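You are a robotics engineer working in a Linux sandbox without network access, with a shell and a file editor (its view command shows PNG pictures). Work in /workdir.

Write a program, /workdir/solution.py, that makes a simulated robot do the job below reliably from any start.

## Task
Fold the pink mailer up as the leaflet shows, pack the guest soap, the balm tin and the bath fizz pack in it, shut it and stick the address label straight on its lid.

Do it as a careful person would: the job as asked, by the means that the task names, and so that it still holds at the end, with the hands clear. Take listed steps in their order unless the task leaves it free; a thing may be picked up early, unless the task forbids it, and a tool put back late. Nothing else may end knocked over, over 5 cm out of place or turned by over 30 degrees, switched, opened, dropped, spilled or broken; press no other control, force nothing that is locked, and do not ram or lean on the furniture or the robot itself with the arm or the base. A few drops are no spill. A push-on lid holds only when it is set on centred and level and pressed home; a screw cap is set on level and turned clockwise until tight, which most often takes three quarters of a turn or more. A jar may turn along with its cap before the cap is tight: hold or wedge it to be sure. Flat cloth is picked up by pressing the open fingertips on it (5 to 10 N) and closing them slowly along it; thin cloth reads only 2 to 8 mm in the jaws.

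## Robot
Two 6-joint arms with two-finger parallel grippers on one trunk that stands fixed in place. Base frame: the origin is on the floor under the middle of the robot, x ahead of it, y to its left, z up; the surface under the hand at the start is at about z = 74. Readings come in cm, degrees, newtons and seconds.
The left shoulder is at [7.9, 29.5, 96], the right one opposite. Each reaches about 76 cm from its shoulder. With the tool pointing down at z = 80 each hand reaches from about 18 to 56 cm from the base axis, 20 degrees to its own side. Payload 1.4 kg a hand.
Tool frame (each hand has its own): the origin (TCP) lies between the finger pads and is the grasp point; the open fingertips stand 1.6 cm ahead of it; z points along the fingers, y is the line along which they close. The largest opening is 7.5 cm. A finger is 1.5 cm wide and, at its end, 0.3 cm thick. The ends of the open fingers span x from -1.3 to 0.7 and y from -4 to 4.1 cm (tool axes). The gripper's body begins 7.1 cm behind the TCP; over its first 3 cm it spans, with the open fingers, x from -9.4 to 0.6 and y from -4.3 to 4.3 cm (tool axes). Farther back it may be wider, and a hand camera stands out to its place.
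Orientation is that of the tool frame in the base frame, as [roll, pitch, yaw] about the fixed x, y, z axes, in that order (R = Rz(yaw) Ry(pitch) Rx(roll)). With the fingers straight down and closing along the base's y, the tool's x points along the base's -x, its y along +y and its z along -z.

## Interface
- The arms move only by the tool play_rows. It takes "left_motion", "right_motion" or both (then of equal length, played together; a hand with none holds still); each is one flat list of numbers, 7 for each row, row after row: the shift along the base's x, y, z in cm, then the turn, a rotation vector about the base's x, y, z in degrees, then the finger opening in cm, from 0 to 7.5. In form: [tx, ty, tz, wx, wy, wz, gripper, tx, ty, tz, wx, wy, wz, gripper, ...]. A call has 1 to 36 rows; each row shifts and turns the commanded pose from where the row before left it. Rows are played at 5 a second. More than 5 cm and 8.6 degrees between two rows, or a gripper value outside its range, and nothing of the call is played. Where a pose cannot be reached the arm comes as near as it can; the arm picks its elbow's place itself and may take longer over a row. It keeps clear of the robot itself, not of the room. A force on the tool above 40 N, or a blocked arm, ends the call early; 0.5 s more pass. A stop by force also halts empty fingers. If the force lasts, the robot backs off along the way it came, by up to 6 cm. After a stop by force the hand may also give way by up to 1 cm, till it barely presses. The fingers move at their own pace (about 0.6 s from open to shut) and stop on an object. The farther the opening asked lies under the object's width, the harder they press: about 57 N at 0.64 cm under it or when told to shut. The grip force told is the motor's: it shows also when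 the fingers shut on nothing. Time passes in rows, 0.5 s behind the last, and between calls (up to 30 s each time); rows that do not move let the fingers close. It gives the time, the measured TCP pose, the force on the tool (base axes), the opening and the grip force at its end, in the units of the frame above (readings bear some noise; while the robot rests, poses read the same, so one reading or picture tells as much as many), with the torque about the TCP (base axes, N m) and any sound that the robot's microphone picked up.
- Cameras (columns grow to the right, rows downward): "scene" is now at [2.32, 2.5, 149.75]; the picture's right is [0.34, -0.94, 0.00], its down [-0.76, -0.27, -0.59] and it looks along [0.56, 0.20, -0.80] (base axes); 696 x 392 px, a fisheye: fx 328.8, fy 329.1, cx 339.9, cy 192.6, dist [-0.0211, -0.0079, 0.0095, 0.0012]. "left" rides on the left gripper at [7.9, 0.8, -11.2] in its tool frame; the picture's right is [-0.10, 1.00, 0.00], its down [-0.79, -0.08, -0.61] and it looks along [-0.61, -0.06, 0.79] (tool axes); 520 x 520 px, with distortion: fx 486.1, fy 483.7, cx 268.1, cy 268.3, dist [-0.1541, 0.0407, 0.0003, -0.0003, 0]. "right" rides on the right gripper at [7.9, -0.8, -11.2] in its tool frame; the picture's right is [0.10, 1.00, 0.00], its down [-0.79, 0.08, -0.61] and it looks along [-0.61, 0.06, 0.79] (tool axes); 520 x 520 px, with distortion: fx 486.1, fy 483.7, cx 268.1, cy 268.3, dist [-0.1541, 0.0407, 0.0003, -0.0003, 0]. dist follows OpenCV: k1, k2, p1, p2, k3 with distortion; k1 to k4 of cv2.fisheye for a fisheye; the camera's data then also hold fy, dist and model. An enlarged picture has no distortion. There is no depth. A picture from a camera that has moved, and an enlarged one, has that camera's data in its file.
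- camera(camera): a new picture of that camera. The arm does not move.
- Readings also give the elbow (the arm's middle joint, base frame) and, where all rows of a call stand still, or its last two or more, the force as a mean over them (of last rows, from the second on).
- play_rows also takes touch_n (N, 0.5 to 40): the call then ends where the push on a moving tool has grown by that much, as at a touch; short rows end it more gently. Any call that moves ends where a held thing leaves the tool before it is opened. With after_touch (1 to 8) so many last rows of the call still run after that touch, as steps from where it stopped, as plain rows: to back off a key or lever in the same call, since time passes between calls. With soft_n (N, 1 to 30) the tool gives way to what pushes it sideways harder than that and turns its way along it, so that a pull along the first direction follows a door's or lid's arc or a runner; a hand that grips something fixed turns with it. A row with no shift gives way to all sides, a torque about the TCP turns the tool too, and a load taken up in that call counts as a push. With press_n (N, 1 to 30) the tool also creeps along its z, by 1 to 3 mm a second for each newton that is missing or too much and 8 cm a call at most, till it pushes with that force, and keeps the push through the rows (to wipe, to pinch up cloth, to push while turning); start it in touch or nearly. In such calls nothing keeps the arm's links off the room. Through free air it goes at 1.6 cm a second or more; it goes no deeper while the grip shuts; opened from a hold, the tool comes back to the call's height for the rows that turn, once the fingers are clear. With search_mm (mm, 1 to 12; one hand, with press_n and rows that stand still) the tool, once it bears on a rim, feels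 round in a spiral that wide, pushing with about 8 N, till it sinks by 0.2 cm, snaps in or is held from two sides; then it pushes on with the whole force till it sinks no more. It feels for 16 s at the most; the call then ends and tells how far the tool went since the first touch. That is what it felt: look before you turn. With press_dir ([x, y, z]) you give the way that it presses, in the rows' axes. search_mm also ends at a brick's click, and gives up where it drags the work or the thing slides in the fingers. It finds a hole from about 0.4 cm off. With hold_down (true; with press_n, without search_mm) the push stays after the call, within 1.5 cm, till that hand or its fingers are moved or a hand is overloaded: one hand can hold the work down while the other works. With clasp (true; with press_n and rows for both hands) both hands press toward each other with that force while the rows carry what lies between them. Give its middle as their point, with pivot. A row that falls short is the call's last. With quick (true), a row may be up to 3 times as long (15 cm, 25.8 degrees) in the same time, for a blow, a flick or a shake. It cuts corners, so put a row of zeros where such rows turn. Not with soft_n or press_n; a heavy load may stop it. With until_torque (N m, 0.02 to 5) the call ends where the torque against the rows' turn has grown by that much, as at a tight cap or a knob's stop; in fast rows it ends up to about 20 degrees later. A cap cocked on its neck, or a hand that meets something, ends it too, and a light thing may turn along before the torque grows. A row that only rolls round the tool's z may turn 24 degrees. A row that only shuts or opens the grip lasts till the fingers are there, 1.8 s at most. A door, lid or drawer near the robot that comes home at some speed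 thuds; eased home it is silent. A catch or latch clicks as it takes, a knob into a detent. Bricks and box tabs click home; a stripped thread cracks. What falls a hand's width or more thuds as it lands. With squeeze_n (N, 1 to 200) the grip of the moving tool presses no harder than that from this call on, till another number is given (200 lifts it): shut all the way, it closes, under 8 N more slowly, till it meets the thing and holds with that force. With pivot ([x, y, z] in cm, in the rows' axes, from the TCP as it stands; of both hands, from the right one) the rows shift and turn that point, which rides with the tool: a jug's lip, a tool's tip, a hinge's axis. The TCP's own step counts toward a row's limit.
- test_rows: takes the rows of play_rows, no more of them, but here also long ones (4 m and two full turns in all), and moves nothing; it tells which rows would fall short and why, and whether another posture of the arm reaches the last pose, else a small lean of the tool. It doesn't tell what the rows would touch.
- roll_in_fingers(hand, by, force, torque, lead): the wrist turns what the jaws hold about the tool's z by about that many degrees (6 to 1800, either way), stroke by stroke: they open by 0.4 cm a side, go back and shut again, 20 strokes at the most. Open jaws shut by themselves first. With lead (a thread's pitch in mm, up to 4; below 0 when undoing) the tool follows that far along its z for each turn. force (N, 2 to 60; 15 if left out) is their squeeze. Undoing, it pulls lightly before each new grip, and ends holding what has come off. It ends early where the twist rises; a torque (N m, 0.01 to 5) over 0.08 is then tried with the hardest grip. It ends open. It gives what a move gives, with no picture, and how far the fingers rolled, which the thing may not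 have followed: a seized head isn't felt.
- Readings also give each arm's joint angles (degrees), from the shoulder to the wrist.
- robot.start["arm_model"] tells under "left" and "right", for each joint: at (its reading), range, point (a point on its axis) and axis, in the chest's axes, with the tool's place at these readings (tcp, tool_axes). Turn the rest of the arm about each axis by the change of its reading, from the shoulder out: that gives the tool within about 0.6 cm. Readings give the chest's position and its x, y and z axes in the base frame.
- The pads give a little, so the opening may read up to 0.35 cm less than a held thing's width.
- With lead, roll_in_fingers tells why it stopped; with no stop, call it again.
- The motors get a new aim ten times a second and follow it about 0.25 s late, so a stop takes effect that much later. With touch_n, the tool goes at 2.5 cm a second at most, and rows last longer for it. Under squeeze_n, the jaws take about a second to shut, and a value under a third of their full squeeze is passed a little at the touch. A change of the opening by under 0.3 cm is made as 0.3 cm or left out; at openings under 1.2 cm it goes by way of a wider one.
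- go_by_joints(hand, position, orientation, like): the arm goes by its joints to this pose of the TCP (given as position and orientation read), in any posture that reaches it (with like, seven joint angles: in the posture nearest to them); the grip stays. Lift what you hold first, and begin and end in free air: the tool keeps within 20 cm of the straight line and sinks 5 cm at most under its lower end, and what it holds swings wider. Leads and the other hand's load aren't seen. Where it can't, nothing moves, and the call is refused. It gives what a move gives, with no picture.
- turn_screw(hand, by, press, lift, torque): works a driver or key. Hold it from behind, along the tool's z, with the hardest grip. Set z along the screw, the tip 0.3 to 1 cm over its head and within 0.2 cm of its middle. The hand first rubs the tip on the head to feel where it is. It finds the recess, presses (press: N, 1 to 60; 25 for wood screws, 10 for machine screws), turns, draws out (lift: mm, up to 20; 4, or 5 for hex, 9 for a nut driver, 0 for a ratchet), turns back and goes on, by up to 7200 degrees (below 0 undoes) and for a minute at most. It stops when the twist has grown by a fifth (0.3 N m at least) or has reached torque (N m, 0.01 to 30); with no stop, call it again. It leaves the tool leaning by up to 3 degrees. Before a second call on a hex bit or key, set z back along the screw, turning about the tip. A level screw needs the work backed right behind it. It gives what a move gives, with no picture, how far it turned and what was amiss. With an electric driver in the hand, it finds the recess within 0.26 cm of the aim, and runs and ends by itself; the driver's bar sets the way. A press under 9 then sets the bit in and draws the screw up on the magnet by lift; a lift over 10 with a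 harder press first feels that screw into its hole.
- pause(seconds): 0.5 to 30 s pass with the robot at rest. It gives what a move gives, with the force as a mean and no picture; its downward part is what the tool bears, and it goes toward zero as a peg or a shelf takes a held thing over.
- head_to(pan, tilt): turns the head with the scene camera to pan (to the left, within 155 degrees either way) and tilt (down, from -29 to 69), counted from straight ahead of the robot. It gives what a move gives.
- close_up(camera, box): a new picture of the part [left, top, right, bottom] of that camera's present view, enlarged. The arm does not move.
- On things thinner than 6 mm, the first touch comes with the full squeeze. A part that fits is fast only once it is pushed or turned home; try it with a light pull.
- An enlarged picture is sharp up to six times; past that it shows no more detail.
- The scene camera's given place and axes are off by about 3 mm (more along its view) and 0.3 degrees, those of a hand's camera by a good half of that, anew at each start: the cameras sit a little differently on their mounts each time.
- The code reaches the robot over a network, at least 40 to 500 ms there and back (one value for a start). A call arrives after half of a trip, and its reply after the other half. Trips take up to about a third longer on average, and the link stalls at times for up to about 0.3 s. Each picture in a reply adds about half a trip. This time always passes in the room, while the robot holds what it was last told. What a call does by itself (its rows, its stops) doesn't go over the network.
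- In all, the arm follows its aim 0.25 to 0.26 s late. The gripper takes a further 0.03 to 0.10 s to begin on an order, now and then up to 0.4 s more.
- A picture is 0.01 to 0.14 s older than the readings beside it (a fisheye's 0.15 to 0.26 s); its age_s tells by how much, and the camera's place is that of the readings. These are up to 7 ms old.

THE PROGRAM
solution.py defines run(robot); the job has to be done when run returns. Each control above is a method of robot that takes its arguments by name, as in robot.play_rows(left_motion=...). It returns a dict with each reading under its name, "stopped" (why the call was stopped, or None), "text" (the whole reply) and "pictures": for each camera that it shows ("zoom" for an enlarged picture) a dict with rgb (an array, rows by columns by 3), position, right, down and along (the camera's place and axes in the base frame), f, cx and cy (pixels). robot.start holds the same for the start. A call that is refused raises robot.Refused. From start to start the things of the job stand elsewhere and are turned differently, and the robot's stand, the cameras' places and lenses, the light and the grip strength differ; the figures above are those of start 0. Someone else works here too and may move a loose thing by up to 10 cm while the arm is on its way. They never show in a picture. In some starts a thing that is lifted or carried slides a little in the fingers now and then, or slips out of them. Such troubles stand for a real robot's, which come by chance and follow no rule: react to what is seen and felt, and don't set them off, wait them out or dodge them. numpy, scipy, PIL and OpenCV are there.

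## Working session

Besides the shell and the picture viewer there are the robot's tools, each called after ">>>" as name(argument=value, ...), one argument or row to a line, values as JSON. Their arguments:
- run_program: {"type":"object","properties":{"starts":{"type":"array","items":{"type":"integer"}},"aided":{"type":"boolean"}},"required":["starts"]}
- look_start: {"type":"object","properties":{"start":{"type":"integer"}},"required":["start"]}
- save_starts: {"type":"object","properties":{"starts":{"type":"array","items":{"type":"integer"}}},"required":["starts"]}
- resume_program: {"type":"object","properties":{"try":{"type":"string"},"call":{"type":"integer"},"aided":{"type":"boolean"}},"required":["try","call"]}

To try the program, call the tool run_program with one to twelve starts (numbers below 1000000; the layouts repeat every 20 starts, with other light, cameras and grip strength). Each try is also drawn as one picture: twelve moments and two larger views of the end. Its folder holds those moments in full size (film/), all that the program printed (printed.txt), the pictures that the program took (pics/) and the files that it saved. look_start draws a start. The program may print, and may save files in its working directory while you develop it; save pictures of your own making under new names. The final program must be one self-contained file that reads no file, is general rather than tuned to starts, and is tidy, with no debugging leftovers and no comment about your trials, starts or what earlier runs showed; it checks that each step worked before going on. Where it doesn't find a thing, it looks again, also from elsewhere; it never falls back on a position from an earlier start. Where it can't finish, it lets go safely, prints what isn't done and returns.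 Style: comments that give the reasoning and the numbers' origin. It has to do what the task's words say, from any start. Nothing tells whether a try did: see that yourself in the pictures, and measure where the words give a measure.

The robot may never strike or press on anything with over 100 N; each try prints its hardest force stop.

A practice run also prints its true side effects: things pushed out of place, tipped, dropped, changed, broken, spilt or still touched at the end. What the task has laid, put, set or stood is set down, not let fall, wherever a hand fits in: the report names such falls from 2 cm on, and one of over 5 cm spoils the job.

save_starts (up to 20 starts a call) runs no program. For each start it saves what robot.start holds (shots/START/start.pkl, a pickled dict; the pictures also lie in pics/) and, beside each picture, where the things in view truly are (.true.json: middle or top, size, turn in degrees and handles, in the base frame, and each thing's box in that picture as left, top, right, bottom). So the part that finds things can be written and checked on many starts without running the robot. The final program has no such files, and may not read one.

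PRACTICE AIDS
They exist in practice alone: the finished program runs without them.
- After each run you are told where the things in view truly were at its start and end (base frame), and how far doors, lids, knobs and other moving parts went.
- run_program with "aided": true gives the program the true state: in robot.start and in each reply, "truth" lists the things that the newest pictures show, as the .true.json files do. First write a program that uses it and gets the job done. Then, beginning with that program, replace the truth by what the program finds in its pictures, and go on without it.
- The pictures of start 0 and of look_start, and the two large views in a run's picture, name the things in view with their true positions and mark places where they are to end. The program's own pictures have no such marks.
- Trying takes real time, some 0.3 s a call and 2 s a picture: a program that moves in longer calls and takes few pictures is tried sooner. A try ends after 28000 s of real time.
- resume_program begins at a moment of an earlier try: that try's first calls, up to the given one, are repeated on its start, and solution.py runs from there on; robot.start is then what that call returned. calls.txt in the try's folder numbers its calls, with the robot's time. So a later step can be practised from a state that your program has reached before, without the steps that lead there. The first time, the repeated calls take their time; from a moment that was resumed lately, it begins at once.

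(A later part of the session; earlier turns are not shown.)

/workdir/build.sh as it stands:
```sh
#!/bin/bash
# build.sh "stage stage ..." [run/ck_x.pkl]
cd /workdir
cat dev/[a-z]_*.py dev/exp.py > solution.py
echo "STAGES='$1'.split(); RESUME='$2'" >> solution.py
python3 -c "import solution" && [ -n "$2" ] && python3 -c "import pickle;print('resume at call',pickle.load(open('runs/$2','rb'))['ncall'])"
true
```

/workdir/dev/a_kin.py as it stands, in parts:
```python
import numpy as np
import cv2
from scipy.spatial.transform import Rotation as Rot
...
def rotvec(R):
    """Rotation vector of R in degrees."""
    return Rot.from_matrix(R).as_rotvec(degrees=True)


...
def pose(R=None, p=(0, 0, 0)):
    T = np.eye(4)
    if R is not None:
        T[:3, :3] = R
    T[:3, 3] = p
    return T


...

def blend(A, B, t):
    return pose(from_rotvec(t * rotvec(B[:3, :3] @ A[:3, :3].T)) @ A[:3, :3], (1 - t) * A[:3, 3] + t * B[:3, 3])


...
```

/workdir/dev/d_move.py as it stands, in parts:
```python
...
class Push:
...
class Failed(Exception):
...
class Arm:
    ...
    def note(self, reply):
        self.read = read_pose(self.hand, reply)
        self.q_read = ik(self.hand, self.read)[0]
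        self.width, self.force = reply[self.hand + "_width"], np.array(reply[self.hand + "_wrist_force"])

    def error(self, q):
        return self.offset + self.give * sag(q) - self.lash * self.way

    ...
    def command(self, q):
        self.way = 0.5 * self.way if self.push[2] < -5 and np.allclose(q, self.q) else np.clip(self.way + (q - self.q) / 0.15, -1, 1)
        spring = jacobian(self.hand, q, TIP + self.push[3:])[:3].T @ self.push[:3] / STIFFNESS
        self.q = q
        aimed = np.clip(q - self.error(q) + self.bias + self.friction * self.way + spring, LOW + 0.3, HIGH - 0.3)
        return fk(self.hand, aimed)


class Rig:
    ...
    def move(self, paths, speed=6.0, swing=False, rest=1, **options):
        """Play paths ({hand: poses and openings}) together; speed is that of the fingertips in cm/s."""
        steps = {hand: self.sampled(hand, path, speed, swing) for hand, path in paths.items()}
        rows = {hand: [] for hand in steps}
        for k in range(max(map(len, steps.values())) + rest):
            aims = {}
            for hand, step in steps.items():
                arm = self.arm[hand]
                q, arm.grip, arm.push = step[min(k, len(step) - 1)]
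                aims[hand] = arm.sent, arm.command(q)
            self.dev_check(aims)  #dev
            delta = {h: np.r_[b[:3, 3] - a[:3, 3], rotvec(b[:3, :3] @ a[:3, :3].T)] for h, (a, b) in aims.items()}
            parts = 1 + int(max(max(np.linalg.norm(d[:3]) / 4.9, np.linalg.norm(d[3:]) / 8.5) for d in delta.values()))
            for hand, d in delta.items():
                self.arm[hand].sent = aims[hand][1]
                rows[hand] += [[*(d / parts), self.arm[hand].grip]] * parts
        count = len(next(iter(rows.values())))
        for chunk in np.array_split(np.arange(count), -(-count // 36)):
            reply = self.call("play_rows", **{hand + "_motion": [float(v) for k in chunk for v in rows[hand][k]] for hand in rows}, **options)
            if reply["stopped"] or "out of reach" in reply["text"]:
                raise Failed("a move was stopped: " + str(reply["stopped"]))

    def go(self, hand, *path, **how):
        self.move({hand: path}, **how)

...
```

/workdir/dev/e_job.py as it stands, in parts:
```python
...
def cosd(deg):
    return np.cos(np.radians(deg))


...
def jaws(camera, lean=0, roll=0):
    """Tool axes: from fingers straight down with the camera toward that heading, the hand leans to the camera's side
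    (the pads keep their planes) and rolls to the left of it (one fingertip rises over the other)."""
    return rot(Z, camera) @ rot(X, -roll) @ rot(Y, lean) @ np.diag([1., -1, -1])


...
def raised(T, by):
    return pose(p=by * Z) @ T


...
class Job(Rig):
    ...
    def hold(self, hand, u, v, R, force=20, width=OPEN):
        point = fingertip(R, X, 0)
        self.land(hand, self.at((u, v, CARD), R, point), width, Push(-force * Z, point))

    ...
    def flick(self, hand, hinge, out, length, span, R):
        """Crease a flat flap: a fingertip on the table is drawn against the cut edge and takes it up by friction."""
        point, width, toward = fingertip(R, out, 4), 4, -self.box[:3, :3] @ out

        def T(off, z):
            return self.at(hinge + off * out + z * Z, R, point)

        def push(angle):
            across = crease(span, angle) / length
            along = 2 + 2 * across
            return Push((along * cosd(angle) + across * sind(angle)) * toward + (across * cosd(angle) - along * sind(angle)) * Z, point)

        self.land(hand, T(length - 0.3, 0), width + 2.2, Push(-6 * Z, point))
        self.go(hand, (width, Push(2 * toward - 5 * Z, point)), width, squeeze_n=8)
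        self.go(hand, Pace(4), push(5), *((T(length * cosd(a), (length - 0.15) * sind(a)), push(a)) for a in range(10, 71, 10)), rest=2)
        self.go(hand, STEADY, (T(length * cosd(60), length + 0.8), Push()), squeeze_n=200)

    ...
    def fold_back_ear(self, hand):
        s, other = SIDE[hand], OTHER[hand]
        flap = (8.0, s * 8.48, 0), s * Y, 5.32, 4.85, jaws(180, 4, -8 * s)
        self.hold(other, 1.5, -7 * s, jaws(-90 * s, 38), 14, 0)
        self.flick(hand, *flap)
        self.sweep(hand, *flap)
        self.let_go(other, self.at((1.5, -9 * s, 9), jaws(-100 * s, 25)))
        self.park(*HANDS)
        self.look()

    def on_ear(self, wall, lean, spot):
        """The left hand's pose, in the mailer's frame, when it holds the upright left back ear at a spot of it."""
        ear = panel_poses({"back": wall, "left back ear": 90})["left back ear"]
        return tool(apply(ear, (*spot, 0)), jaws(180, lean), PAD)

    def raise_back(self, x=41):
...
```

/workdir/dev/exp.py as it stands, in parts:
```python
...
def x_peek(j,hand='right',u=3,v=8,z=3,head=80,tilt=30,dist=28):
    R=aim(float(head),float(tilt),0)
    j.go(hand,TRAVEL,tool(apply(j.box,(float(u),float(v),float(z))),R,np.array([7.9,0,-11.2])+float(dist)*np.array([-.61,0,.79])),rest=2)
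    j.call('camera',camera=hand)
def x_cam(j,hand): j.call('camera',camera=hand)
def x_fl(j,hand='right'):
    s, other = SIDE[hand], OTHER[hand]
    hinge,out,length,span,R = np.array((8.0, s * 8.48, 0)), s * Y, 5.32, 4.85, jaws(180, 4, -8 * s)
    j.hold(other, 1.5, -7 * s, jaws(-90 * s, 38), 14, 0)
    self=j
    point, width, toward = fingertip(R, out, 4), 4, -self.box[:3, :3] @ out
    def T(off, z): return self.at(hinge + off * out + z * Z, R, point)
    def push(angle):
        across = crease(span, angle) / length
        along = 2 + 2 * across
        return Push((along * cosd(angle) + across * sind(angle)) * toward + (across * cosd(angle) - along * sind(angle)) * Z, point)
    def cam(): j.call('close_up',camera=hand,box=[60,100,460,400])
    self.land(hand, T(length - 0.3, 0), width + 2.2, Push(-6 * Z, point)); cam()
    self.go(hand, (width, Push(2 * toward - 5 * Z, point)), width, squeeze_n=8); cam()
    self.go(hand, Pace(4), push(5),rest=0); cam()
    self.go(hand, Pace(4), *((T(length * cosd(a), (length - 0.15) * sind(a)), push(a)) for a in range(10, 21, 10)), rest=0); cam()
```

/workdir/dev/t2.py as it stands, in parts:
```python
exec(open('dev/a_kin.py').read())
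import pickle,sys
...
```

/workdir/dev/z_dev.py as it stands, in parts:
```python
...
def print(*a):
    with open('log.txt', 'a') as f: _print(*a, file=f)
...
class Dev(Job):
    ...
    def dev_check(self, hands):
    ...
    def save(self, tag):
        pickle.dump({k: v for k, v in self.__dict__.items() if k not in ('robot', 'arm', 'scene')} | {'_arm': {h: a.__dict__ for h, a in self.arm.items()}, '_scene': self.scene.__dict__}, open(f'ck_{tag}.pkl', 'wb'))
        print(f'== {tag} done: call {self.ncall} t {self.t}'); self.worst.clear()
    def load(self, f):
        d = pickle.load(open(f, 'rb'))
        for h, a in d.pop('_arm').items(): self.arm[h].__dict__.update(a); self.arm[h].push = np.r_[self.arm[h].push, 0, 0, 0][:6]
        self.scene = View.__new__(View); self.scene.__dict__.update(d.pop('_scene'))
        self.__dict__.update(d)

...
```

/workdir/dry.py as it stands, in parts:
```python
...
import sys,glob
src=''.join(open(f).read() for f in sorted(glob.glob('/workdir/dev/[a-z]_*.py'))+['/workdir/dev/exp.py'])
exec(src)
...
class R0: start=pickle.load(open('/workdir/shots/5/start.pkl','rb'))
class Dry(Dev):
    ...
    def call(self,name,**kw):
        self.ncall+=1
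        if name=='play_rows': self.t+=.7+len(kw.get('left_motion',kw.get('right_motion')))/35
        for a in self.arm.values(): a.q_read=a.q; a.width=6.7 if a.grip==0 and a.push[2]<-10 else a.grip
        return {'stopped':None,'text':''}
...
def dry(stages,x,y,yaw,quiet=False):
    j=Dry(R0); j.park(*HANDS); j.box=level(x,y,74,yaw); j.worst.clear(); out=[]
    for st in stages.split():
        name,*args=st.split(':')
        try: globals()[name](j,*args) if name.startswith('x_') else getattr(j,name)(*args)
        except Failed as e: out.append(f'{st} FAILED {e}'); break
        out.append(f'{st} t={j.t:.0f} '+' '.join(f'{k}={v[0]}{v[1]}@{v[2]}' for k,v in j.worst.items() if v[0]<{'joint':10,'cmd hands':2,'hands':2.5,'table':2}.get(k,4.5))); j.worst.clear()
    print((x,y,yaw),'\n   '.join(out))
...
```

```bash
cd /workdir && python3 - <<'EOF'
s=open('dev/d_move.py').read()
a=s.index("        rows = {hand: [] for hand in steps}\n"); b=s.index("    def go(self")
s=s[:a]+'''        rows = []
        for k in range(max(map(len, steps.values())) + rest):
            aims = {}
            for hand, step in steps.items():
                arm = self.arm[hand]
                q, arm.grip, arm.push = step[min(k, len(step) - 1)]
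                aims[hand] = rows[-1][hand][0] if rows else arm.sent, arm.command(q)
            self.dev_check(aims)  #dev
            parts = 1 + int(max((np.linalg.norm(between(a, b).reshape(2, 3), axis=1) / (4.9, 8.5)).max() for a, b in aims.values()))
            rows += [{hand: (blend(a, b, (n + 1) / parts), self.arm[hand].grip) for hand, (a, b) in aims.items()} for n in range(parts)]
        self.play(rows, **options)

    def play(self, rows, **options):
        """Send rows ({hand: (commanded pose, opening)}). A call that ends early leaves the commanded pose unknown, so it is set anew."""
        while rows:
            count = -(-len(rows) // -(-len(rows) // 36))
            motions = {hand + "_motion": [] for hand in rows[0]}
            for row in rows[:count]:
                for hand, (T, width) in row.items():
                    motions[hand + "_motion"] += [*between(self.arm[hand].sent, T).tolist(), float(width)]
                    self.arm[hand].sent = T
            reply = self.call("play_rows", **motions, **options)
            short = re.search(r"\\(row (\\d+): ([^;]*); short by ([\\d.]+) cm", reply["text"])
            if short and not reply["stopped"] and "meet" not in short[2] and float(short[3]) < 0.3:
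                count = int(short[1])
                for hand, (T, _) in rows[count - 1].items():
                    self.command_anew(hand, T)
            elif reply["stopped"] or "out of reach" in reply["text"]:
                for hand, arm in self.arm.items():
                    self.command_anew(hand, arm.read)
                    arm.q, arm.way, arm.push = arm.q_read + arm.error(arm.q_read), np.zeros(6), Push().force
                raise Failed("a move ended early: " + str(reply["stopped"] or short and short[2]))
            rows = rows[count:]

    def command_anew(self, hand, T):
        arm = self.arm[hand]
        arm.sent = T
        try:
            self.call("go_by_joints", hand=hand, position=T[:3, 3].tolist(), like=arm.joints,
                      orientation=Rot.from_matrix(T[:3, :3]).as_euler("xyz", degrees=True).tolist())
        except self.robot.Refused:
            arm.sent = arm.read

'''+s[b:]
s=s.replace('''        self.width, self.force = reply[self.hand + "_width"], np.array(reply[self.hand + "_wrist_force"])''','''        self.width, self.joints = reply[self.hand + "_width"], list(reply[self.hand + "_joint angles"])''')
open('dev/d_move.py','w').write(s)
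s=open('dev/a_kin.py').read()
s=s.replace("import numpy as np\n","import re\n\nimport numpy as np\n",1)
s=s.replace('''def blend(A, B, t):''','''def between(A, B):
    """The shift and the turn, in the base's axes, that lead from A to B."""
    return np.r_[B[:3, 3] - A[:3, 3], rotvec(B[:3, :3] @ A[:3, :3].T)]


def blend(A, B, t):''')
open('dev/a_kin.py','w').write(s)
s=open('dev/e_job.py').read()
s=s.replace("along = 2 + 2 * across","along = 4.5 + across").replace("Push(2 * toward - 5 * Z, point)","Push(4.5 * toward - 5 * Z, point)").replace("self.hold(other, 1.5, -7 * s, jaws(-90 * s, 38), 14, 0)","self.hold(other, 2.8, -7 * s, jaws(-90 * s, 38), 20, 0)")
open('dev/e_job.py','w').write(s)
EOF
python3 dry.py "fold_back_ear:right raise_back fold_front" 32 0.5 -4;  ./build.sh "fold_back_ear:right raise_back fold_front" 042_start11/ck_fold_back_ear_left.pkl
```

```text
(np.float64(-47.18942253893167), array([ 8.92, 11.84]))
(32.0, 0.5, -4.0) fold_back_ear:right t=40 
   raise_back t=71 cmd trunk=2.3[9]@23 table=1.8[9]@20
   fold_front t=90 cmd trunk=2.1[9]@24 table=1.2[9]@24
resume at call 54
```

>>> resume_program(
  try="042_start11",
  call=54,
  aided=true,
)

```text
start 11: the program ran to its end; ended at 203 s after 29 calls; force stops 0; side effects: gift box left dust is still touched; picture: runs/046_start11/film.png
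truly, at the start (base frame, cm): pink mailer middle [33.3, 1.5, 74.1], turned -95.0 degrees; guest soap middle [45.3, 34.4, 75.9], turned -127.0 degrees; pink mailer inside top [33.7, 1.5, 74.3], turned -95.0 degrees; balm tin middle [51.6, 29.7, 75.8], turned -127.0 degrees; bath fizz pack middle [57.8, 25.0, 76.0], turned -127.0 degrees; address label middle [50.7, -42.9, 81.5], turned -78.0 degrees; pink mailer right outer wall middle [32.3, -9.9, 74.1], turned to -0.0 degrees (shut 90.0, open 0.0); pink mailer right wall top middle [32.1, -12.9, 74.1], turned to 0.0 degrees (shut 90.0, open 0.0); pink mailer right inner wall middle [31.8, -15.8, 74.1], turned to 0.0 degrees (shut 90.0, open 0.0); pink mailer right front ear middle [24.2, -8.7, 74.1], turned to -0.0 degrees (shut 90.0, open 0.0); pink mailer right back ear middle [40.5, -10.1, 74.1], turned to 0.0 degrees (shut 90.0, open 0.0); pink mailer front wall middle [25.1, 2.3, 74.1], turned to -0.0 degrees (shut 90.0, open 0.0); pink mailer back wall middle [41.6, 0.8, 74.1], turned to -0.0 degrees (shut 90.0, open 0.0); pink mailer right lid wing middle [49.0, -9.5, 74.1], turned to 0.0 degrees (shut 90.0, open 0.0); pink mailer lid middle [49.7, 0.1, 74.1], turned to -0.0 degrees (shut 90.0, open 0.0); pink mailer left outer wall middle [34.3, 13.0, 74.1], turned to -0.0 degrees (shut 90.0, open 0.0)
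truly, at the end (base frame, cm): pink mailer middle [30.8, -0.3, 74.9], turned -87.0 degrees; guest soap middle [45.3, 34.4, 75.9], turned -127.0 degrees; pink mailer inside top [31.2, -0.3, 75.0], turned -87.0 degrees; bath fizz pack middle [57.8, 25.0, 76.0], turned -127.0 degrees; address label middle [50.7, -42.9, 81.5], turned -78.0 degrees; pink mailer left lid wing middle [46.7, 10.1, 75.8], turned to 0.2 degrees (shut 90.0, open 0.0); pink mailer left back ear middle [38.1, 8.5, 77.0], turned to 90.6 degrees (shut 90.0, open 0.0); pink mailer lid middle [47.0, 0.5, 75.8], turned to 0.3 degrees (shut 90.0, open 0.0); pink mailer back wall middle [39.0, 0.1, 74.5], turned to 16.2 degrees (shut 90.0, open 0.0); pink mailer left outer wall middle [30.2, 11.2, 75.0], turned to 0.6 degrees (shut 90.0, open 0.0); pink mailer tuck flap middle [54.7, 0.9, 76.9], turned to 0.1 degrees (shut 90.0, open 0.0); pink mailer left wall top middle [30.1, 14.2, 75.0], turned to 0.0 degrees (shut 90.0, open 0.0); pink mailer left inner wall middle [29.9, 17.1, 75.0], turned to 0.0 degrees (shut 90.0, open 0.0); pink mailer right back ear middle [38.9, -8.0, 76.9], turned to 99.8 degrees (shut 90.0, open 0.0); pink mailer right lid wing middle [47.6, -9.1, 75.8], turned to 0.3 degrees (shut 90.0, open 0.0); pink mailer left front ear middle [22.1, 10.2, 76.1], turned to 0.0 degrees (shut 90.0, open 0.0)
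truly, parts that move: pink mailer right outer wall turns from 90 (shut) to 0 (open) degrees: -0 at the start, -0 to -0 on the way, 0 at the end; pink mailer right wall top turns from 90 (shut) to 0 (open) degrees: 0 at the start, 0 to 0 on the way, 0 at the end; pink mailer right inner wall turns from 90 (shut) to 0 (open) degrees: 0 at the start, 0 to 0 on the way, -0 at the end; pink mailer right front ear turns from 90 (shut) to 0 (open) degrees: -0 at the start, -0 to -0 on the way, 0 at the end; pink mailer right back ear turns from 90 (shut) to 0 (open) degrees: 0 at the start, 0 to 172 on the way, 99.8 at the end; pink mailer front wall turns from 90 (shut) to 0 (open) degrees: -0 at the start, -0 to -0 on the way, 0 at the end; pink mailer back wall turns from 90 (shut) to 0 (open) degrees: -0 at the start, -0.2 to 46.3 on the way, 16.2 at the end; pink mailer right lid wing turns from 90 (shut) to 0 (open) degrees: 0 at the start, 0 to 0.3 on the way, 0.3 at the end
```

```bash
cd /workdir && ./L 4 2 450 60
```

```text
runs/046_start11
55 l[ 2.1 7.3 -0.1] e[-0.7 0.3 -0.3] f[ 1.1 -0.3 -19.2] w0.0/42 box[ 0.6 -0.4 0.1] 0/0 LBe=92
56 r[ 7.9 -13.4 0.2] e[-0.1 0.1 0.2] f[ 0.3 -0.1 -5.9] w6.2/0 box[ 0.6 -0.4 0.1] 0/0 LBe=92
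57 r[ 8. -13.4 0.2] e[0. 0.1 0.2] f[ 0.4 4.4 -4. ] w4.0/2 box[ 0.6 -0.3 0.1] 1/0 LBe=92
58 r[ 8. -11.1 4.6] e[-0. -0.8 -0.3] f[-0.2 3.4 -4.4] w4.0/1 box[ 0.6 -0.3 0.1] 1/0 LBe=92 RBe=57
59 r[ 8.5 -9.3 6.4] e[ 0.3 -0.1 -0. ] f[-0.1 0.1 1.2] w4.0/0 box[ 0.6 -0.3 0.1] 1/0 LBe=92 RBe=26
60 r[ 7.8 -11.8 3.2] e[-0.2 -0.9 -0.2] f[-0.1 2. -1.1] w2.6/1 box[ 0.6 -0.3 0.1] 1/0 LBe=92 RBe=48
61 r[ 8.2 -8.5 3.9] e[0.2 0. 0.4] f[ 0. 1.3 -0.7] w2.6/0 box[ 0.6 -0.3 0.1] 1/0 LBe=92 RBe=90
62 r[ 8. -6. 3.3] e[ 0. -0.1 -0.1] f[-0.2 0.8 0.1] w2.6/0 box[ 0.6 -0.3 0.1] 1/0 LBe=92 RBe=131
63 r[ 8. -4.7 1.1] e[ 0. -0.1 -0.1] f[-0.3 0.3 -0.4] w2.6/0 box[ 0.6 -0.3 0.1] 1/0 LBe=92 RBe=171
64 r[ 8.1 -4.5 1. ] e[ 0.1 -0.1 0.4] f[-0. 0.5 -2.7] w2.6/0 box[ 0.6 -0.3 0.1] 1/0 LBe=92 RBe=172
65 r[ 8.1 -4.6 1. ] e[ 0.1 -0.1 0.4] f[-0.1 0.5 -3.1] w2.6/0 box[ 0.6 -0.3 0.1] 1/0 LBe=92 RBe=172
66 r[ 8.1 -4.6 0.9] e[ 0.1 -0.1 0.4] f[-0.1 0.6 -3.5] w2.6/0 box[ 0.6 -0.3 0.1] 1/0 LBe=92 RBe=172
67 r[ 8.1 -4.6 0.9] e[ 0.1 -0.1 0.4] f[-0.1 0.7 -3.9] w2.6/0 box[ 0.6 -0.3 0.1] 1/0 LBe=92 RBe=172
68 r[ 8.1 -4.6 0.9] e[ 0.1 -0.1 0.4] f[-0.1 0.7 -4.3] w2.6/0 box[ 0.6 -0.3 0.1] 1/0 LBe=92 RBe=172
69 r[ 8.1 -4.5 0.9] e[ 0.1 -0.1 0.4] f[ 0.1 0.8 -4.8] w2.6/0 box[ 0.6 -0.3 0.1] 1/0 LBe=92 RBe=172
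70 r[ 8.3 -7.1 9.2] e[ 0. 0.1 -0. ] f[ 0.2 -0.2 0.4] w2.6/0 box[ 0.6 -0.3 0.1] 1/0 LBe=92 RBe=100
71 l[1.7 9. 9.2] e[0.2 0. 0.2] f[ 0. -0.5 -1.6] w0.0/43 box[ 0.6 -0.3 0.2] 1/0 LBe=92 RBe=100
72 l[-11. 44.1 22.5] e[ 0.1 -0.1 0. ] f[-0.1 0.2 -0.5] w0.0/42 r[ -3. -47.5 22.2] e[-0. 0.1 -0.2] f[ 0.1 -0.2 1. ] w2.6/0 box[ 0.6 -0.3 0.2] 1/0 LBe~92 RBe~100
73 snap look 101 box[ 0.6 -0.3 0.2] 1/0 LBe~92 RBe~100
== fold_back_ear_right done: call 73 t 172.1
74 l[7.2 8.3 3.4] e[ 0.5 -0.2 0.4] f[-0.7 0.1 -1. ] w0.2/56 box[-0.2 -0.7 0.5] 0/1 LBe=90 RBe=100
75 l[13.3 8.5 4.2] e[ 1. -0.6 1.5] f[-0.2 0.2 -0.8] w0.2/55 box[ 8.2 -0.7 0.1] 0/0 B=38 LBe=88 RBe=100
76 l[7.7 8.5 3.5] e[ 0.4 -0.1 0.3] f[-0.3 -0. -0.8] w0.2/55 box[ 0.3 -0.5 1.8] 0/14 B=14 LBe=89 RBe=100
77 l[8. 8.6 3.7] e[ 0.4 -0.1 0.2] f[-0.6 -0.1 -1.6] w0.2/55 box[-1.3 -0.6 0.9] 0/5 B=12 LBe=88 RBe=100
78 l[13.7 7.8 5.5] e[ 2.3 -1.3 3.5] f[ 1.5 -0.3 -4.8] w0.2/54 box[ 7.2 -1.6 0.2] 1/0 B=46 LBe=86 RBe=100
79 l[10.2 8.7 3.8] e[ 0.6 -0.1 0.3] f[-0.7 0.1 -0.7] w0.2/55 box[ 0.4 -0.5 4.2] 0/24 B=17 LBe=89 Lid=3 RBe=100
80 l[10. 8.8 4.4] e[ 0.3 -0. 0.5] f[-0.5 -0.2 -2.8] w0.0/43 box[-0.4 -0.6 0.1] 0/0 B=16 LBe=89 RBe=100
81 l[10.8 9.3 2. ] e[-0.1 0.2 -0.2] f[-0.7 -0.1 1.8] w0.0/42 box[-1.3 -1.5 1.5] 7/13 B=16 LBe=91 RBe=100
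82 snap look 113 box[-10.2 -1.4 1.3] 3/12 B=16 LBe=91 RBe=100
(np.float64(25.89273147995204), array([13.9 ,  9.38]))
^^^^^^^^^^^^^^^^^^
  File "solution.py", line 450, in sampled
    raise Failed(f"the {hand} hand cannot reach {goal[:3, 3].round(1)} {end.round()}")
<run_path>.Failed: the left hand cannot reach [45.4 10.  81.7] [ -31.   87.  123. -151.    9.    6.]

83 snap fail 114 box[-10.2 -1.4 0.9] 3/8 B=16 LBe=91 RBe=100
```

View /workdir/pics/m.png

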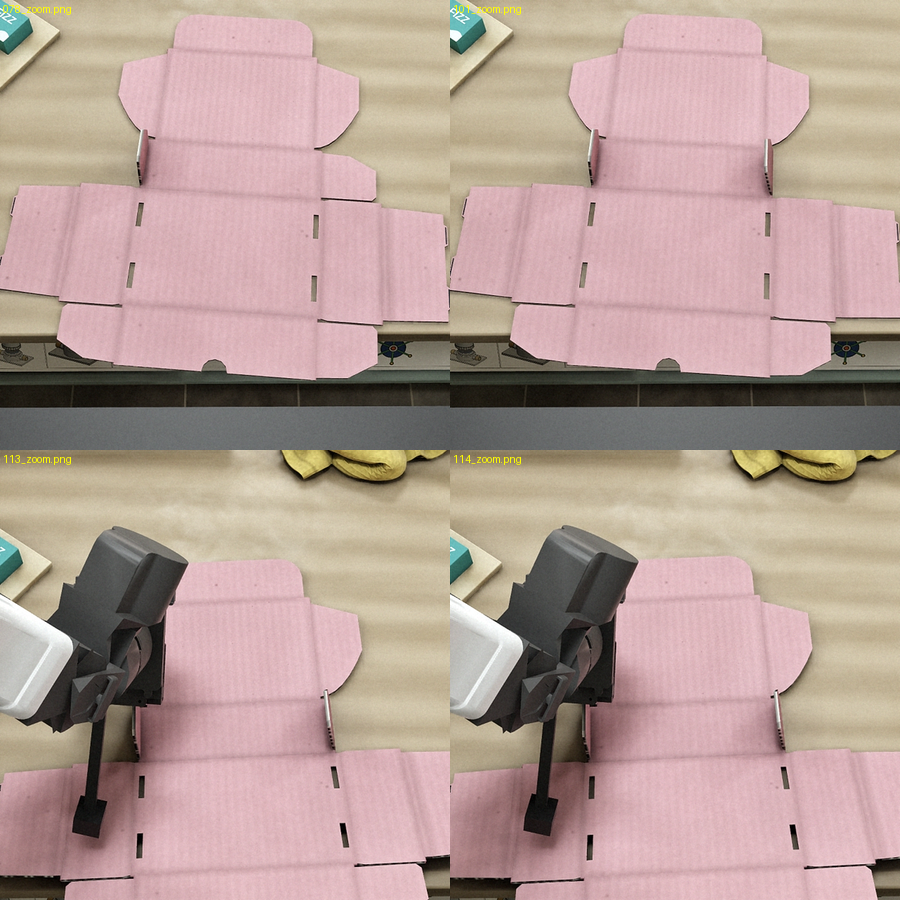

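```bash
cd /workdir && grep -A12 "fold_back_ear_right done" runs/042*/log.txt | cut -c1-150; ls runs/046*/film; tail -12 runs/046*/calls.txt | tr '\n' ';'; python3 -c "
from PIL import Image; print(Image.open('runs/046_start11/film.png').size)"
```

```text
== fold_back_ear_right done: call 67 t 166.1
68 l[6.7 8.3 3.4] e[-0.1 -0.2 0.3] f[ 0.1 0.3 -0.4] w0.2/56 box[ 0.3 -0.7 0.2] -1/0 LBe=89
69 l[12.5 9. 3.1] e[-0. -0.1 0.2] f[-1.5 0.4 2.4] w0.2/56 box[9.2 0.1 0.2] -1/0 B=55 LBe=89
70 l[8.1 8.5 3.5] e[ 0.4 -0.1 0.3] f[-0.2 -0. -0.6] w0.2/55 box[ 3.4 -0.6 0.1] 0/0 B=26 LBe=89
71 l[8.3 8.7 3.7] e[0.3 0.1 0.3] f[-0.6 -0.2 -0.8] w0.2/55 box[ 2. -0.4 0.7] 0/4 B=22 LBe=89
72 l[12.3 8.8 3.2] e[ 0.8 -0.3 1.3] f[ 0. -0.3 -1. ] w0.2/55 box[ 9.7 -0.4 0.2] 1/0 B=77 LBe=87
73 l[11.3 8.7 3.8] e[ 0.9 -0.2 0.6] f[-0.7 0. -1.5] w0.2/55 box[ 6. -0.5 0.2] 1/0 B=34 LBe=89
74 l[10.7 8.8 3.7] e[ 0.4 -0. 0.4] f[-0.2 -0.3 -2.4] w0.2/55 box[ 4.5 -0.4 0.5] 0/2 B=32 LBe=89
75 l[12.5 8.5 3.4] e[ 1.4 -0.5 2. ] f[ 0.6 -0.5 -2.2] w0.2/56 box[10.1 -1. 0.3] 4/1 B=83 LBe=85
76 l[2.9 7.9 4.1] e[ 1.1 -0.5 1.6] f[ 4.9 -1.6 -17.7] w0.2/55 box[ 1.5 -1.6 0.2] 4/0 B=82 LBe=85
77 snap look 105 box[ 1.5 -1.6 0.2] 4/0 B=82 LBe=85
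== raise_back done: call 78 t 197.5
00_132s.png
01_139s.png
02_139s.png
03_150s.png
04_158s.png
05_167s.png
06_167s.png
07_177s.png
08_188s.png
09_198s.png
10_198s.png
11_203s.png
72 172.1 s play_rows;73 172.1 s close_up;74 177.0 s play_rows;75 181.4 s play_rows;76 184.2 s play_rows;77 187.6 s play_rows;78 192.1 s play_rows;79 195.7 s play_rows;80 198.3 s play_rows;81 202.3 s play_rows;82 202.4 s close_up;83 202.5 s close_up;(1280, 1000)
```

```bash
cd /workdir && cat > solution.py <<'EOF'
def run(robot):
    with open('log.txt','a') as f: print([l for l in robot.start['text'].split('\n') if l.startswith('left')],file=f)
    robot.pause(seconds=0.5)
EOF
cat > /tmp/t.py <<'EOF'
exec(open('/workdir/dry.py').read().split("if __name__")[0])
j=Dry(R0); j.load('/workdir/runs/046_start11/ck_fold_back_ear_right.pkl')
def dc(aims):
    print(j.ncall+1, j.arm['left'].q.round(1), ik('left',aims['left'][1])[0].round(1), aims['left'][1][:3,3].round(1))
j.dev_check=dc
j.raise_back()
EOF
python3 /tmp/t.py | awk '{if($1!=p)print l; l=$0; p=$1} END{print l}' | grep "^78"
```

```text
78 [-36.3  32.2 132.4 -29.8  24.1 -22.1] [-38.2  32.9 133.5 -33.7  25.3 -20.2] [42.7  8.5 77.1]
```

>>> resume_program(
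  try="046_start11",
  call=78,
)

```text
start 11: the program ran to its end; ended at 191 s after 1 calls; force stops 1, the hardest at 63 N; side effects: gift box left back ear is still touched; picture: runs/047_start11/film.png
truly, at the start (base frame, cm): pink mailer middle [33.3, 1.5, 74.1], turned -95.0 degrees; guest soap middle [45.3, 34.4, 75.9], turned -127.0 degrees; pink mailer inside top [33.7, 1.5, 74.3], turned -95.0 degrees; balm tin middle [51.6, 29.7, 75.8], turned -127.0 degrees; bath fizz pack middle [57.8, 25.0, 76.0], turned -127.0 degrees; address label middle [50.7, -42.9, 81.5], turned -78.0 degrees; pink mailer right outer wall middle [32.3, -9.9, 74.1], turned to -0.0 degrees (shut 90.0, open 0.0); pink mailer right wall top middle [32.1, -12.9, 74.1], turned to 0.0 degrees (shut 90.0, open 0.0); pink mailer right inner wall middle [31.8, -15.8, 74.1], turned to 0.0 degrees (shut 90.0, open 0.0); pink mailer right front ear middle [24.2, -8.7, 74.1], turned to -0.0 degrees (shut 90.0, open 0.0); pink mailer right back ear middle [40.5, -10.1, 74.1], turned to 0.0 degrees (shut 90.0, open 0.0); pink mailer front wall middle [25.1, 2.3, 74.1], turned to -0.0 degrees (shut 90.0, open 0.0); pink mailer back wall middle [41.6, 0.8, 74.1], turned to -0.0 degrees (shut 90.0, open 0.0); pink mailer right lid wing middle [49.0, -9.5, 74.1], turned to 0.0 degrees (shut 90.0, open 0.0); pink mailer lid middle [49.7, 0.1, 74.1], turned to -0.0 degrees (shut 90.0, open 0.0); pink mailer left outer wall middle [34.3, 13.0, 74.1], turned to -0.0 degrees (shut 90.0, open 0.0)
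truly, at the end (base frame, cm): pink mailer middle [40.8, -1.8, 75.7], turned -95.0 degrees; guest soap middle [45.3, 34.4, 75.9], turned -127.0 degrees; pink mailer inside top [41.2, -1.8, 75.9], turned -95.0 degrees; bath fizz pack middle [57.8, 25.0, 76.0], turned -127.0 degrees; address label middle [50.7, -42.9, 81.5], turned -78.0 degrees; pink mailer left lid wing middle [49.7, 7.0, 87.3], turned to 0.3 degrees (shut 90.0, open 0.0); pink mailer back wall middle [47.0, -2.4, 79.1], turned to 67.7 degrees (shut 90.0, open 0.0); pink mailer left inner wall middle [42.4, 15.5, 75.8], turned to 0.0 degrees (shut 90.0, open 0.0); pink mailer left front ear middle [33.7, 9.8, 74.6], turned to 0.1 degrees (shut 90.0, open 0.0); pink mailer lid middle [48.9, -2.6, 87.1], turned to -0.1 degrees (shut 90.0, open 0.0); pink mailer front wall middle [32.7, -1.1, 74.5], turned to 3.0 degrees (shut 90.0, open 0.0); pink mailer tuck flap middle [50.7, -2.9, 94.6], turned to 0.0 degrees (shut 90.0, open 0.0); pink mailer right lid wing middle [48.0, -12.2, 87.1], turned to 0.0 degrees (shut 90.0, open 0.0); pink mailer right outer wall middle [39.8, -13.3, 75.6], turned to 0.0 degrees (shut 90.0, open 0.0); pink mailer right front ear middle [31.8, -12.0, 74.4], turned to 0.8 degrees (shut 90.0, open 0.0); pink mailer right wall top middle [39.5, -16.2, 75.5], turned to 0.0 degrees (shut 90.0, open 0.0)
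truly, parts that move: pink mailer right outer wall turns from 90 (shut) to 0 (open) degrees: -0 at the start, -0 to -0 on the way, 0 at the end; pink mailer right wall top turns from 90 (shut) to 0 (open) degrees: 0 at the start, 0 to 0 on the way, 0 at the end; pink mailer right inner wall turns from 90 (shut) to 0 (open) degrees: 0 at the start, 0 to 0 on the way, -0 at the end; pink mailer right front ear turns from 90 (shut) to 0 (open) degrees: -0 at the start, -0 to 0.8 on the way, 0.8 at the end; pink mailer right back ear turns from 90 (shut) to 0 (open) degrees: 0 at the start, 0 to 172 on the way, 99.9 at the end; pink mailer front wall turns from 90 (shut) to 0 (open) degrees: -0 at the start, -0 to 3 on the way, 3 at the end; pink mailer back wall turns from 90 (shut) to 0 (open) degrees: -0 at the start, -0.2 to 67.8 on the way, 67.7 at the end; pink mailer right lid wing turns from 90 (shut) to 0 (open) degrees: 0 at the start, 0 to 0 on the way, 0 at the end
```

```bash
cd /workdir && cat runs/047*/log.txt; python3 -c "
from PIL import Image; im=Image.open('runs/047_start11/film.png'); im.crop((0,540,1280,1000)).save('pics/m.png')"
```

```text
['left_position: [42.62, 6.41, 81.98]', 'left_orientation: [-175.6, 77.5, 174.5]', 'left_wrist_force: [-5.1, 2.6, 4.9]', 'left_wrist_torque: [0.27, 1.62, -0.13]', 'left_width: 0.22', 'left_gripper_force: 55.3', 'left_joint angles: [44.0, 38.7, 0.0, 145.1, -78.8, 123.1, 9.3]', 'left_elbow: [19.3, 17.11, 116.6]', 'left hand out of reach, approached as far as the arm can: row 17 (row 17: joint 4 at its end (1 is at the shoulder); short by 0.9 cm and 1.0 degrees)', "left joints allow a turn about the tool's z of: [130.0, -70.0]"]
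```

View /workdir/pics/m.png

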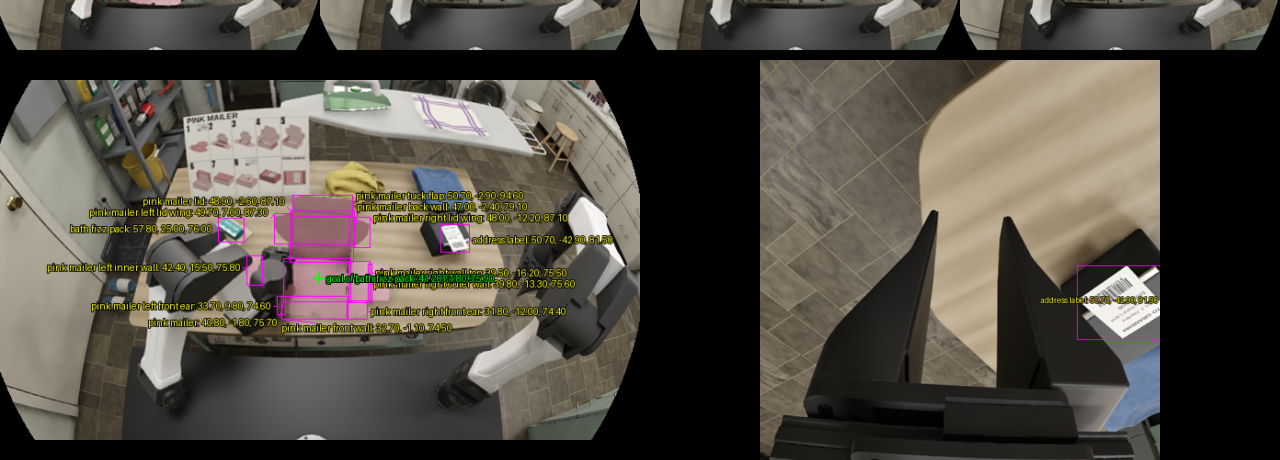

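```bash
cd /workdir && python3 - <<'EOF'
s=open('dev/exp.py').read()
s=s[:s.index("def x_fl")]+'''def x_st(self):
    flat, spot, wall, lean = self.box, (7.4, 12.6), 0, -12
    x=41
    def T(wall, lean, spot):
        return pose(p=min(float(x) - flat[0, 3], 21 * (1 - cosd(wall))) * X) @ flat @ self.on_ear(wall, lean, spot)
    a=self.arm['left']
    def rep(): print('    lag',ik('left',a.sent)[0]-a.q_read,'beyond',ik('left',a.sent)[0]-a.q_read-a.bias-a.friction*a.way); self.call('camera',camera='right')
    x_peek(self,'right',6,8,3,85,35,36)
    self.go("left", TRAVEL, (raised(T(wall, 0, spot), 6), 3.5), STEADY, raised(T(wall, -4, spot), 2), T(wall, lean, spot)); rep()
    self.go("left",0,0,0); rep()
    for t in (30,45,55,62):
        self.go("left", STEADY, raised(T(wall + t, lean + t, spot), 0.3)); rep()
'''
open('dev/exp.py','w').write(s)
EOF
python3 dry.py "x_st" 32 0.5 -4 | tail -1;  ./build.sh "x_st" 046_start11/ck_fold_back_ear_right.pkl
```

```text
(32.0, 0.5, -4.0) x_st t=21 
resume at call 73
```

>>> resume_program(
  try="046_start11",
  call=73,
  aided=true,
)

```text
start 11: the program ran to its end; ended at 190 s after 14 calls; force stops 0; side effects: gift box left back ear is still touched; picture: runs/048_start11/film.png
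truly, at the start (base frame, cm): pink mailer middle [33.3, 1.5, 74.1], turned -95.0 degrees; guest soap middle [45.3, 34.4, 75.9], turned -127.0 degrees; pink mailer inside top [33.7, 1.5, 74.3], turned -95.0 degrees; balm tin middle [51.6, 29.7, 75.8], turned -127.0 degrees; bath fizz pack middle [57.8, 25.0, 76.0], turned -127.0 degrees; address label middle [50.7, -42.9, 81.5], turned -78.0 degrees; pink mailer right outer wall middle [32.3, -9.9, 74.1], turned to -0.0 degrees (shut 90.0, open 0.0); pink mailer right wall top middle [32.1, -12.9, 74.1], turned to 0.0 degrees (shut 90.0, open 0.0); pink mailer right inner wall middle [31.8, -15.8, 74.1], turned to 0.0 degrees (shut 90.0, open 0.0); pink mailer right front ear middle [24.2, -8.7, 74.1], turned to -0.0 degrees (shut 90.0, open 0.0); pink mailer right back ear middle [40.5, -10.1, 74.1], turned to 0.0 degrees (shut 90.0, open 0.0); pink mailer front wall middle [25.1, 2.3, 74.1], turned to -0.0 degrees (shut 90.0, open 0.0); pink mailer back wall middle [41.6, 0.8, 74.1], turned to -0.0 degrees (shut 90.0, open 0.0); pink mailer right lid wing middle [49.0, -9.5, 74.1], turned to 0.0 degrees (shut 90.0, open 0.0); pink mailer lid middle [49.7, 0.1, 74.1], turned to -0.0 degrees (shut 90.0, open 0.0); pink mailer left outer wall middle [34.3, 13.0, 74.1], turned to -0.0 degrees (shut 90.0, open 0.0)
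truly, at the end (base frame, cm): pink mailer middle [41.7, 0.1, 74.1], turned -94.0 degrees; guest soap middle [45.3, 34.4, 75.9], turned -127.0 degrees; pink mailer inside top [42.1, 0.1, 74.3], turned -94.0 degrees; balm tin middle [51.6, 29.7, 75.8], turned -127.0 degrees; bath fizz pack middle [57.8, 25.0, 76.0], turned -127.0 degrees; pink mailer left back ear middle [47.1, 8.3, 77.6], turned to 88.5 degrees (shut 90.0, open 0.0); pink mailer left outer wall middle [42.6, 11.6, 74.2], turned to 0.0 degrees (shut 90.0, open 0.0); pink mailer left wall top middle [42.8, 14.5, 74.2], turned to 0.0 degrees (shut 90.0, open 0.0); pink mailer right wall top middle [40.7, -14.4, 74.2], turned to 0.0 degrees (shut 90.0, open 0.0); pink mailer right outer wall middle [40.9, -11.4, 74.2], turned to 0.0 degrees (shut 90.0, open 0.0); pink mailer back wall middle [48.7, -0.4, 76.5], turned to 59.9 degrees (shut 90.0, open 0.0); pink mailer left inner wall middle [43.0, 17.5, 74.2], turned to 0.0 degrees (shut 90.0, open 0.0); pink mailer right inner wall middle [40.5, -17.3, 74.2], turned to 0.0 degrees (shut 90.0, open 0.0); pink mailer left lid wing middle [53.5, 8.9, 83.6], turned to 0.0 degrees (shut 90.0, open 0.0); pink mailer right front ear middle [32.8, -10.3, 74.2], turned to 0.0 degrees (shut 90.0, open 0.0); pink mailer right back ear middle [46.0, -8.3, 77.6], turned to 100.1 degrees (shut 90.0, open 0.0)
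truly, parts that move: pink mailer right outer wall turns from 90 (shut) to 0 (open) degrees: -0 at the start, -0 to 0.1 on the way, 0 at the end; pink mailer right wall top turns from 90 (shut) to 0 (open) degrees: 0 at the start, 0 to 0 on the way, 0 at the end; pink mailer right inner wall turns from 90 (shut) to 0 (open) degrees: 0 at the start, 0 to 0 on the way, 0 at the end; pink mailer right front ear turns from 90 (shut) to 0 (open) degrees: -0 at the start, -0 to -0 on the way, 0 at the end; pink mailer right back ear turns from 90 (shut) to 0 (open) degrees: 0 at the start, 0 to 172 on the way, 100.1 at the end; pink mailer front wall turns from 90 (shut) to 0 (open) degrees: -0 at the start, -0 to -0 on the way, 0 at the end; pink mailer back wall turns from 90 (shut) to 0 (open) degrees: -0 at the start, -0 to 59.9 on the way, 59.9 at the end; pink mailer right lid wing turns from 90 (shut) to 0 (open) degrees: 0 at the start, 0 to 0 on the way, 0 at the end
```

```bash
cd /workdir && ./L 6 3 420 60
```

```text
runs/048_start11
74 r[ 5.6 -12.6 7.7] e[-0. -0.1 -0.1] f[ 0.2 0.8 -1.5] w2.6/0 box[ 0.5 -0.3 0.2] 0/0 LBe=92 RBe=100
76 l[6.8 8.4 3.3] e[ 0.2 -0. 0.2] f[-0.3 -0.1 -0.7] w3.5/0 box[ 0.5 -0.3 0.2] 0/0 LBe=92 RBe=100
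    lag [ 0.38  1.28 -0.88  1.03 -1.31  0.69] beyond [ 0.01  0.24  0.21 -0.01 -0.11 -0.22]
78 l[6.9 8.3 3.4] e[ 0.2 -0.1 0.3] f[-0.3 -0. -1.9] w0.2/55 box[ 0.5 -0.7 0.2] 0/0 LBe=90 RBe=100
    lag [ 0.39  1.13 -0.27  0.56 -1.09  0.7 ] beyond [ 0.02  0.08  0.81 -0.48  0.12 -0.21]
80 l[5.8 8.8 3.8] e[-2. 0.1 0.3] f[ 4. -0.4 -5.1] w0.2/55 box[ 0.7 -0.2 0.2] 0/0 B=25 LBe=89 RBe=100
    lag [-0.38 -0.73  0.69 -5.59  3.42 -0.6 ] beyond [ 0.06  0.88 -0.14 -4.59  2.41  0.41]
82 l[9.7 8.7 3.8] e[-0.7 -0.2 0.6] f[ 4.1 -0.6 -5.2] w0.2/56 box[ 5.6 -0.3 0.2] -1/1 B=40 LBe=89 RBe=100
    lag [-0.24 -0.14  0.79 -3.27  2.17  0.71] beyond [ 0.2   1.47 -0.05 -2.27  1.16 -0.2 ]
84 l[12.6 8.7 3.5] e[ 0.1 -0.4 0.6] f[ 2.3 -0.2 -2.2] w0.2/55 box[ 9.1 -0.3 0.2] -1/0 B=52 LBe=89 RBe~100
    lag [-0.3   1.81  1.28 -1.91  1.64  0.68] beyond [ 0.13  0.77  0.44 -0.91  0.64 -0.23]
86 l[12.4 8.8 3.2] e[ 0.2 -0.3 0.6] f[ 1.4 -0.1 -1.3] w0.2/55 box[ 9.5 -0.3 0.1] 0/0 B=60 LBe=88 RBe~100
    lag [-0.34  1.77  1.11 -1.34  1.29  0.79] beyond [ 0.1   0.72  0.27 -0.34  0.28 -0.12]
== x_st done: call 87 t 189.6
```

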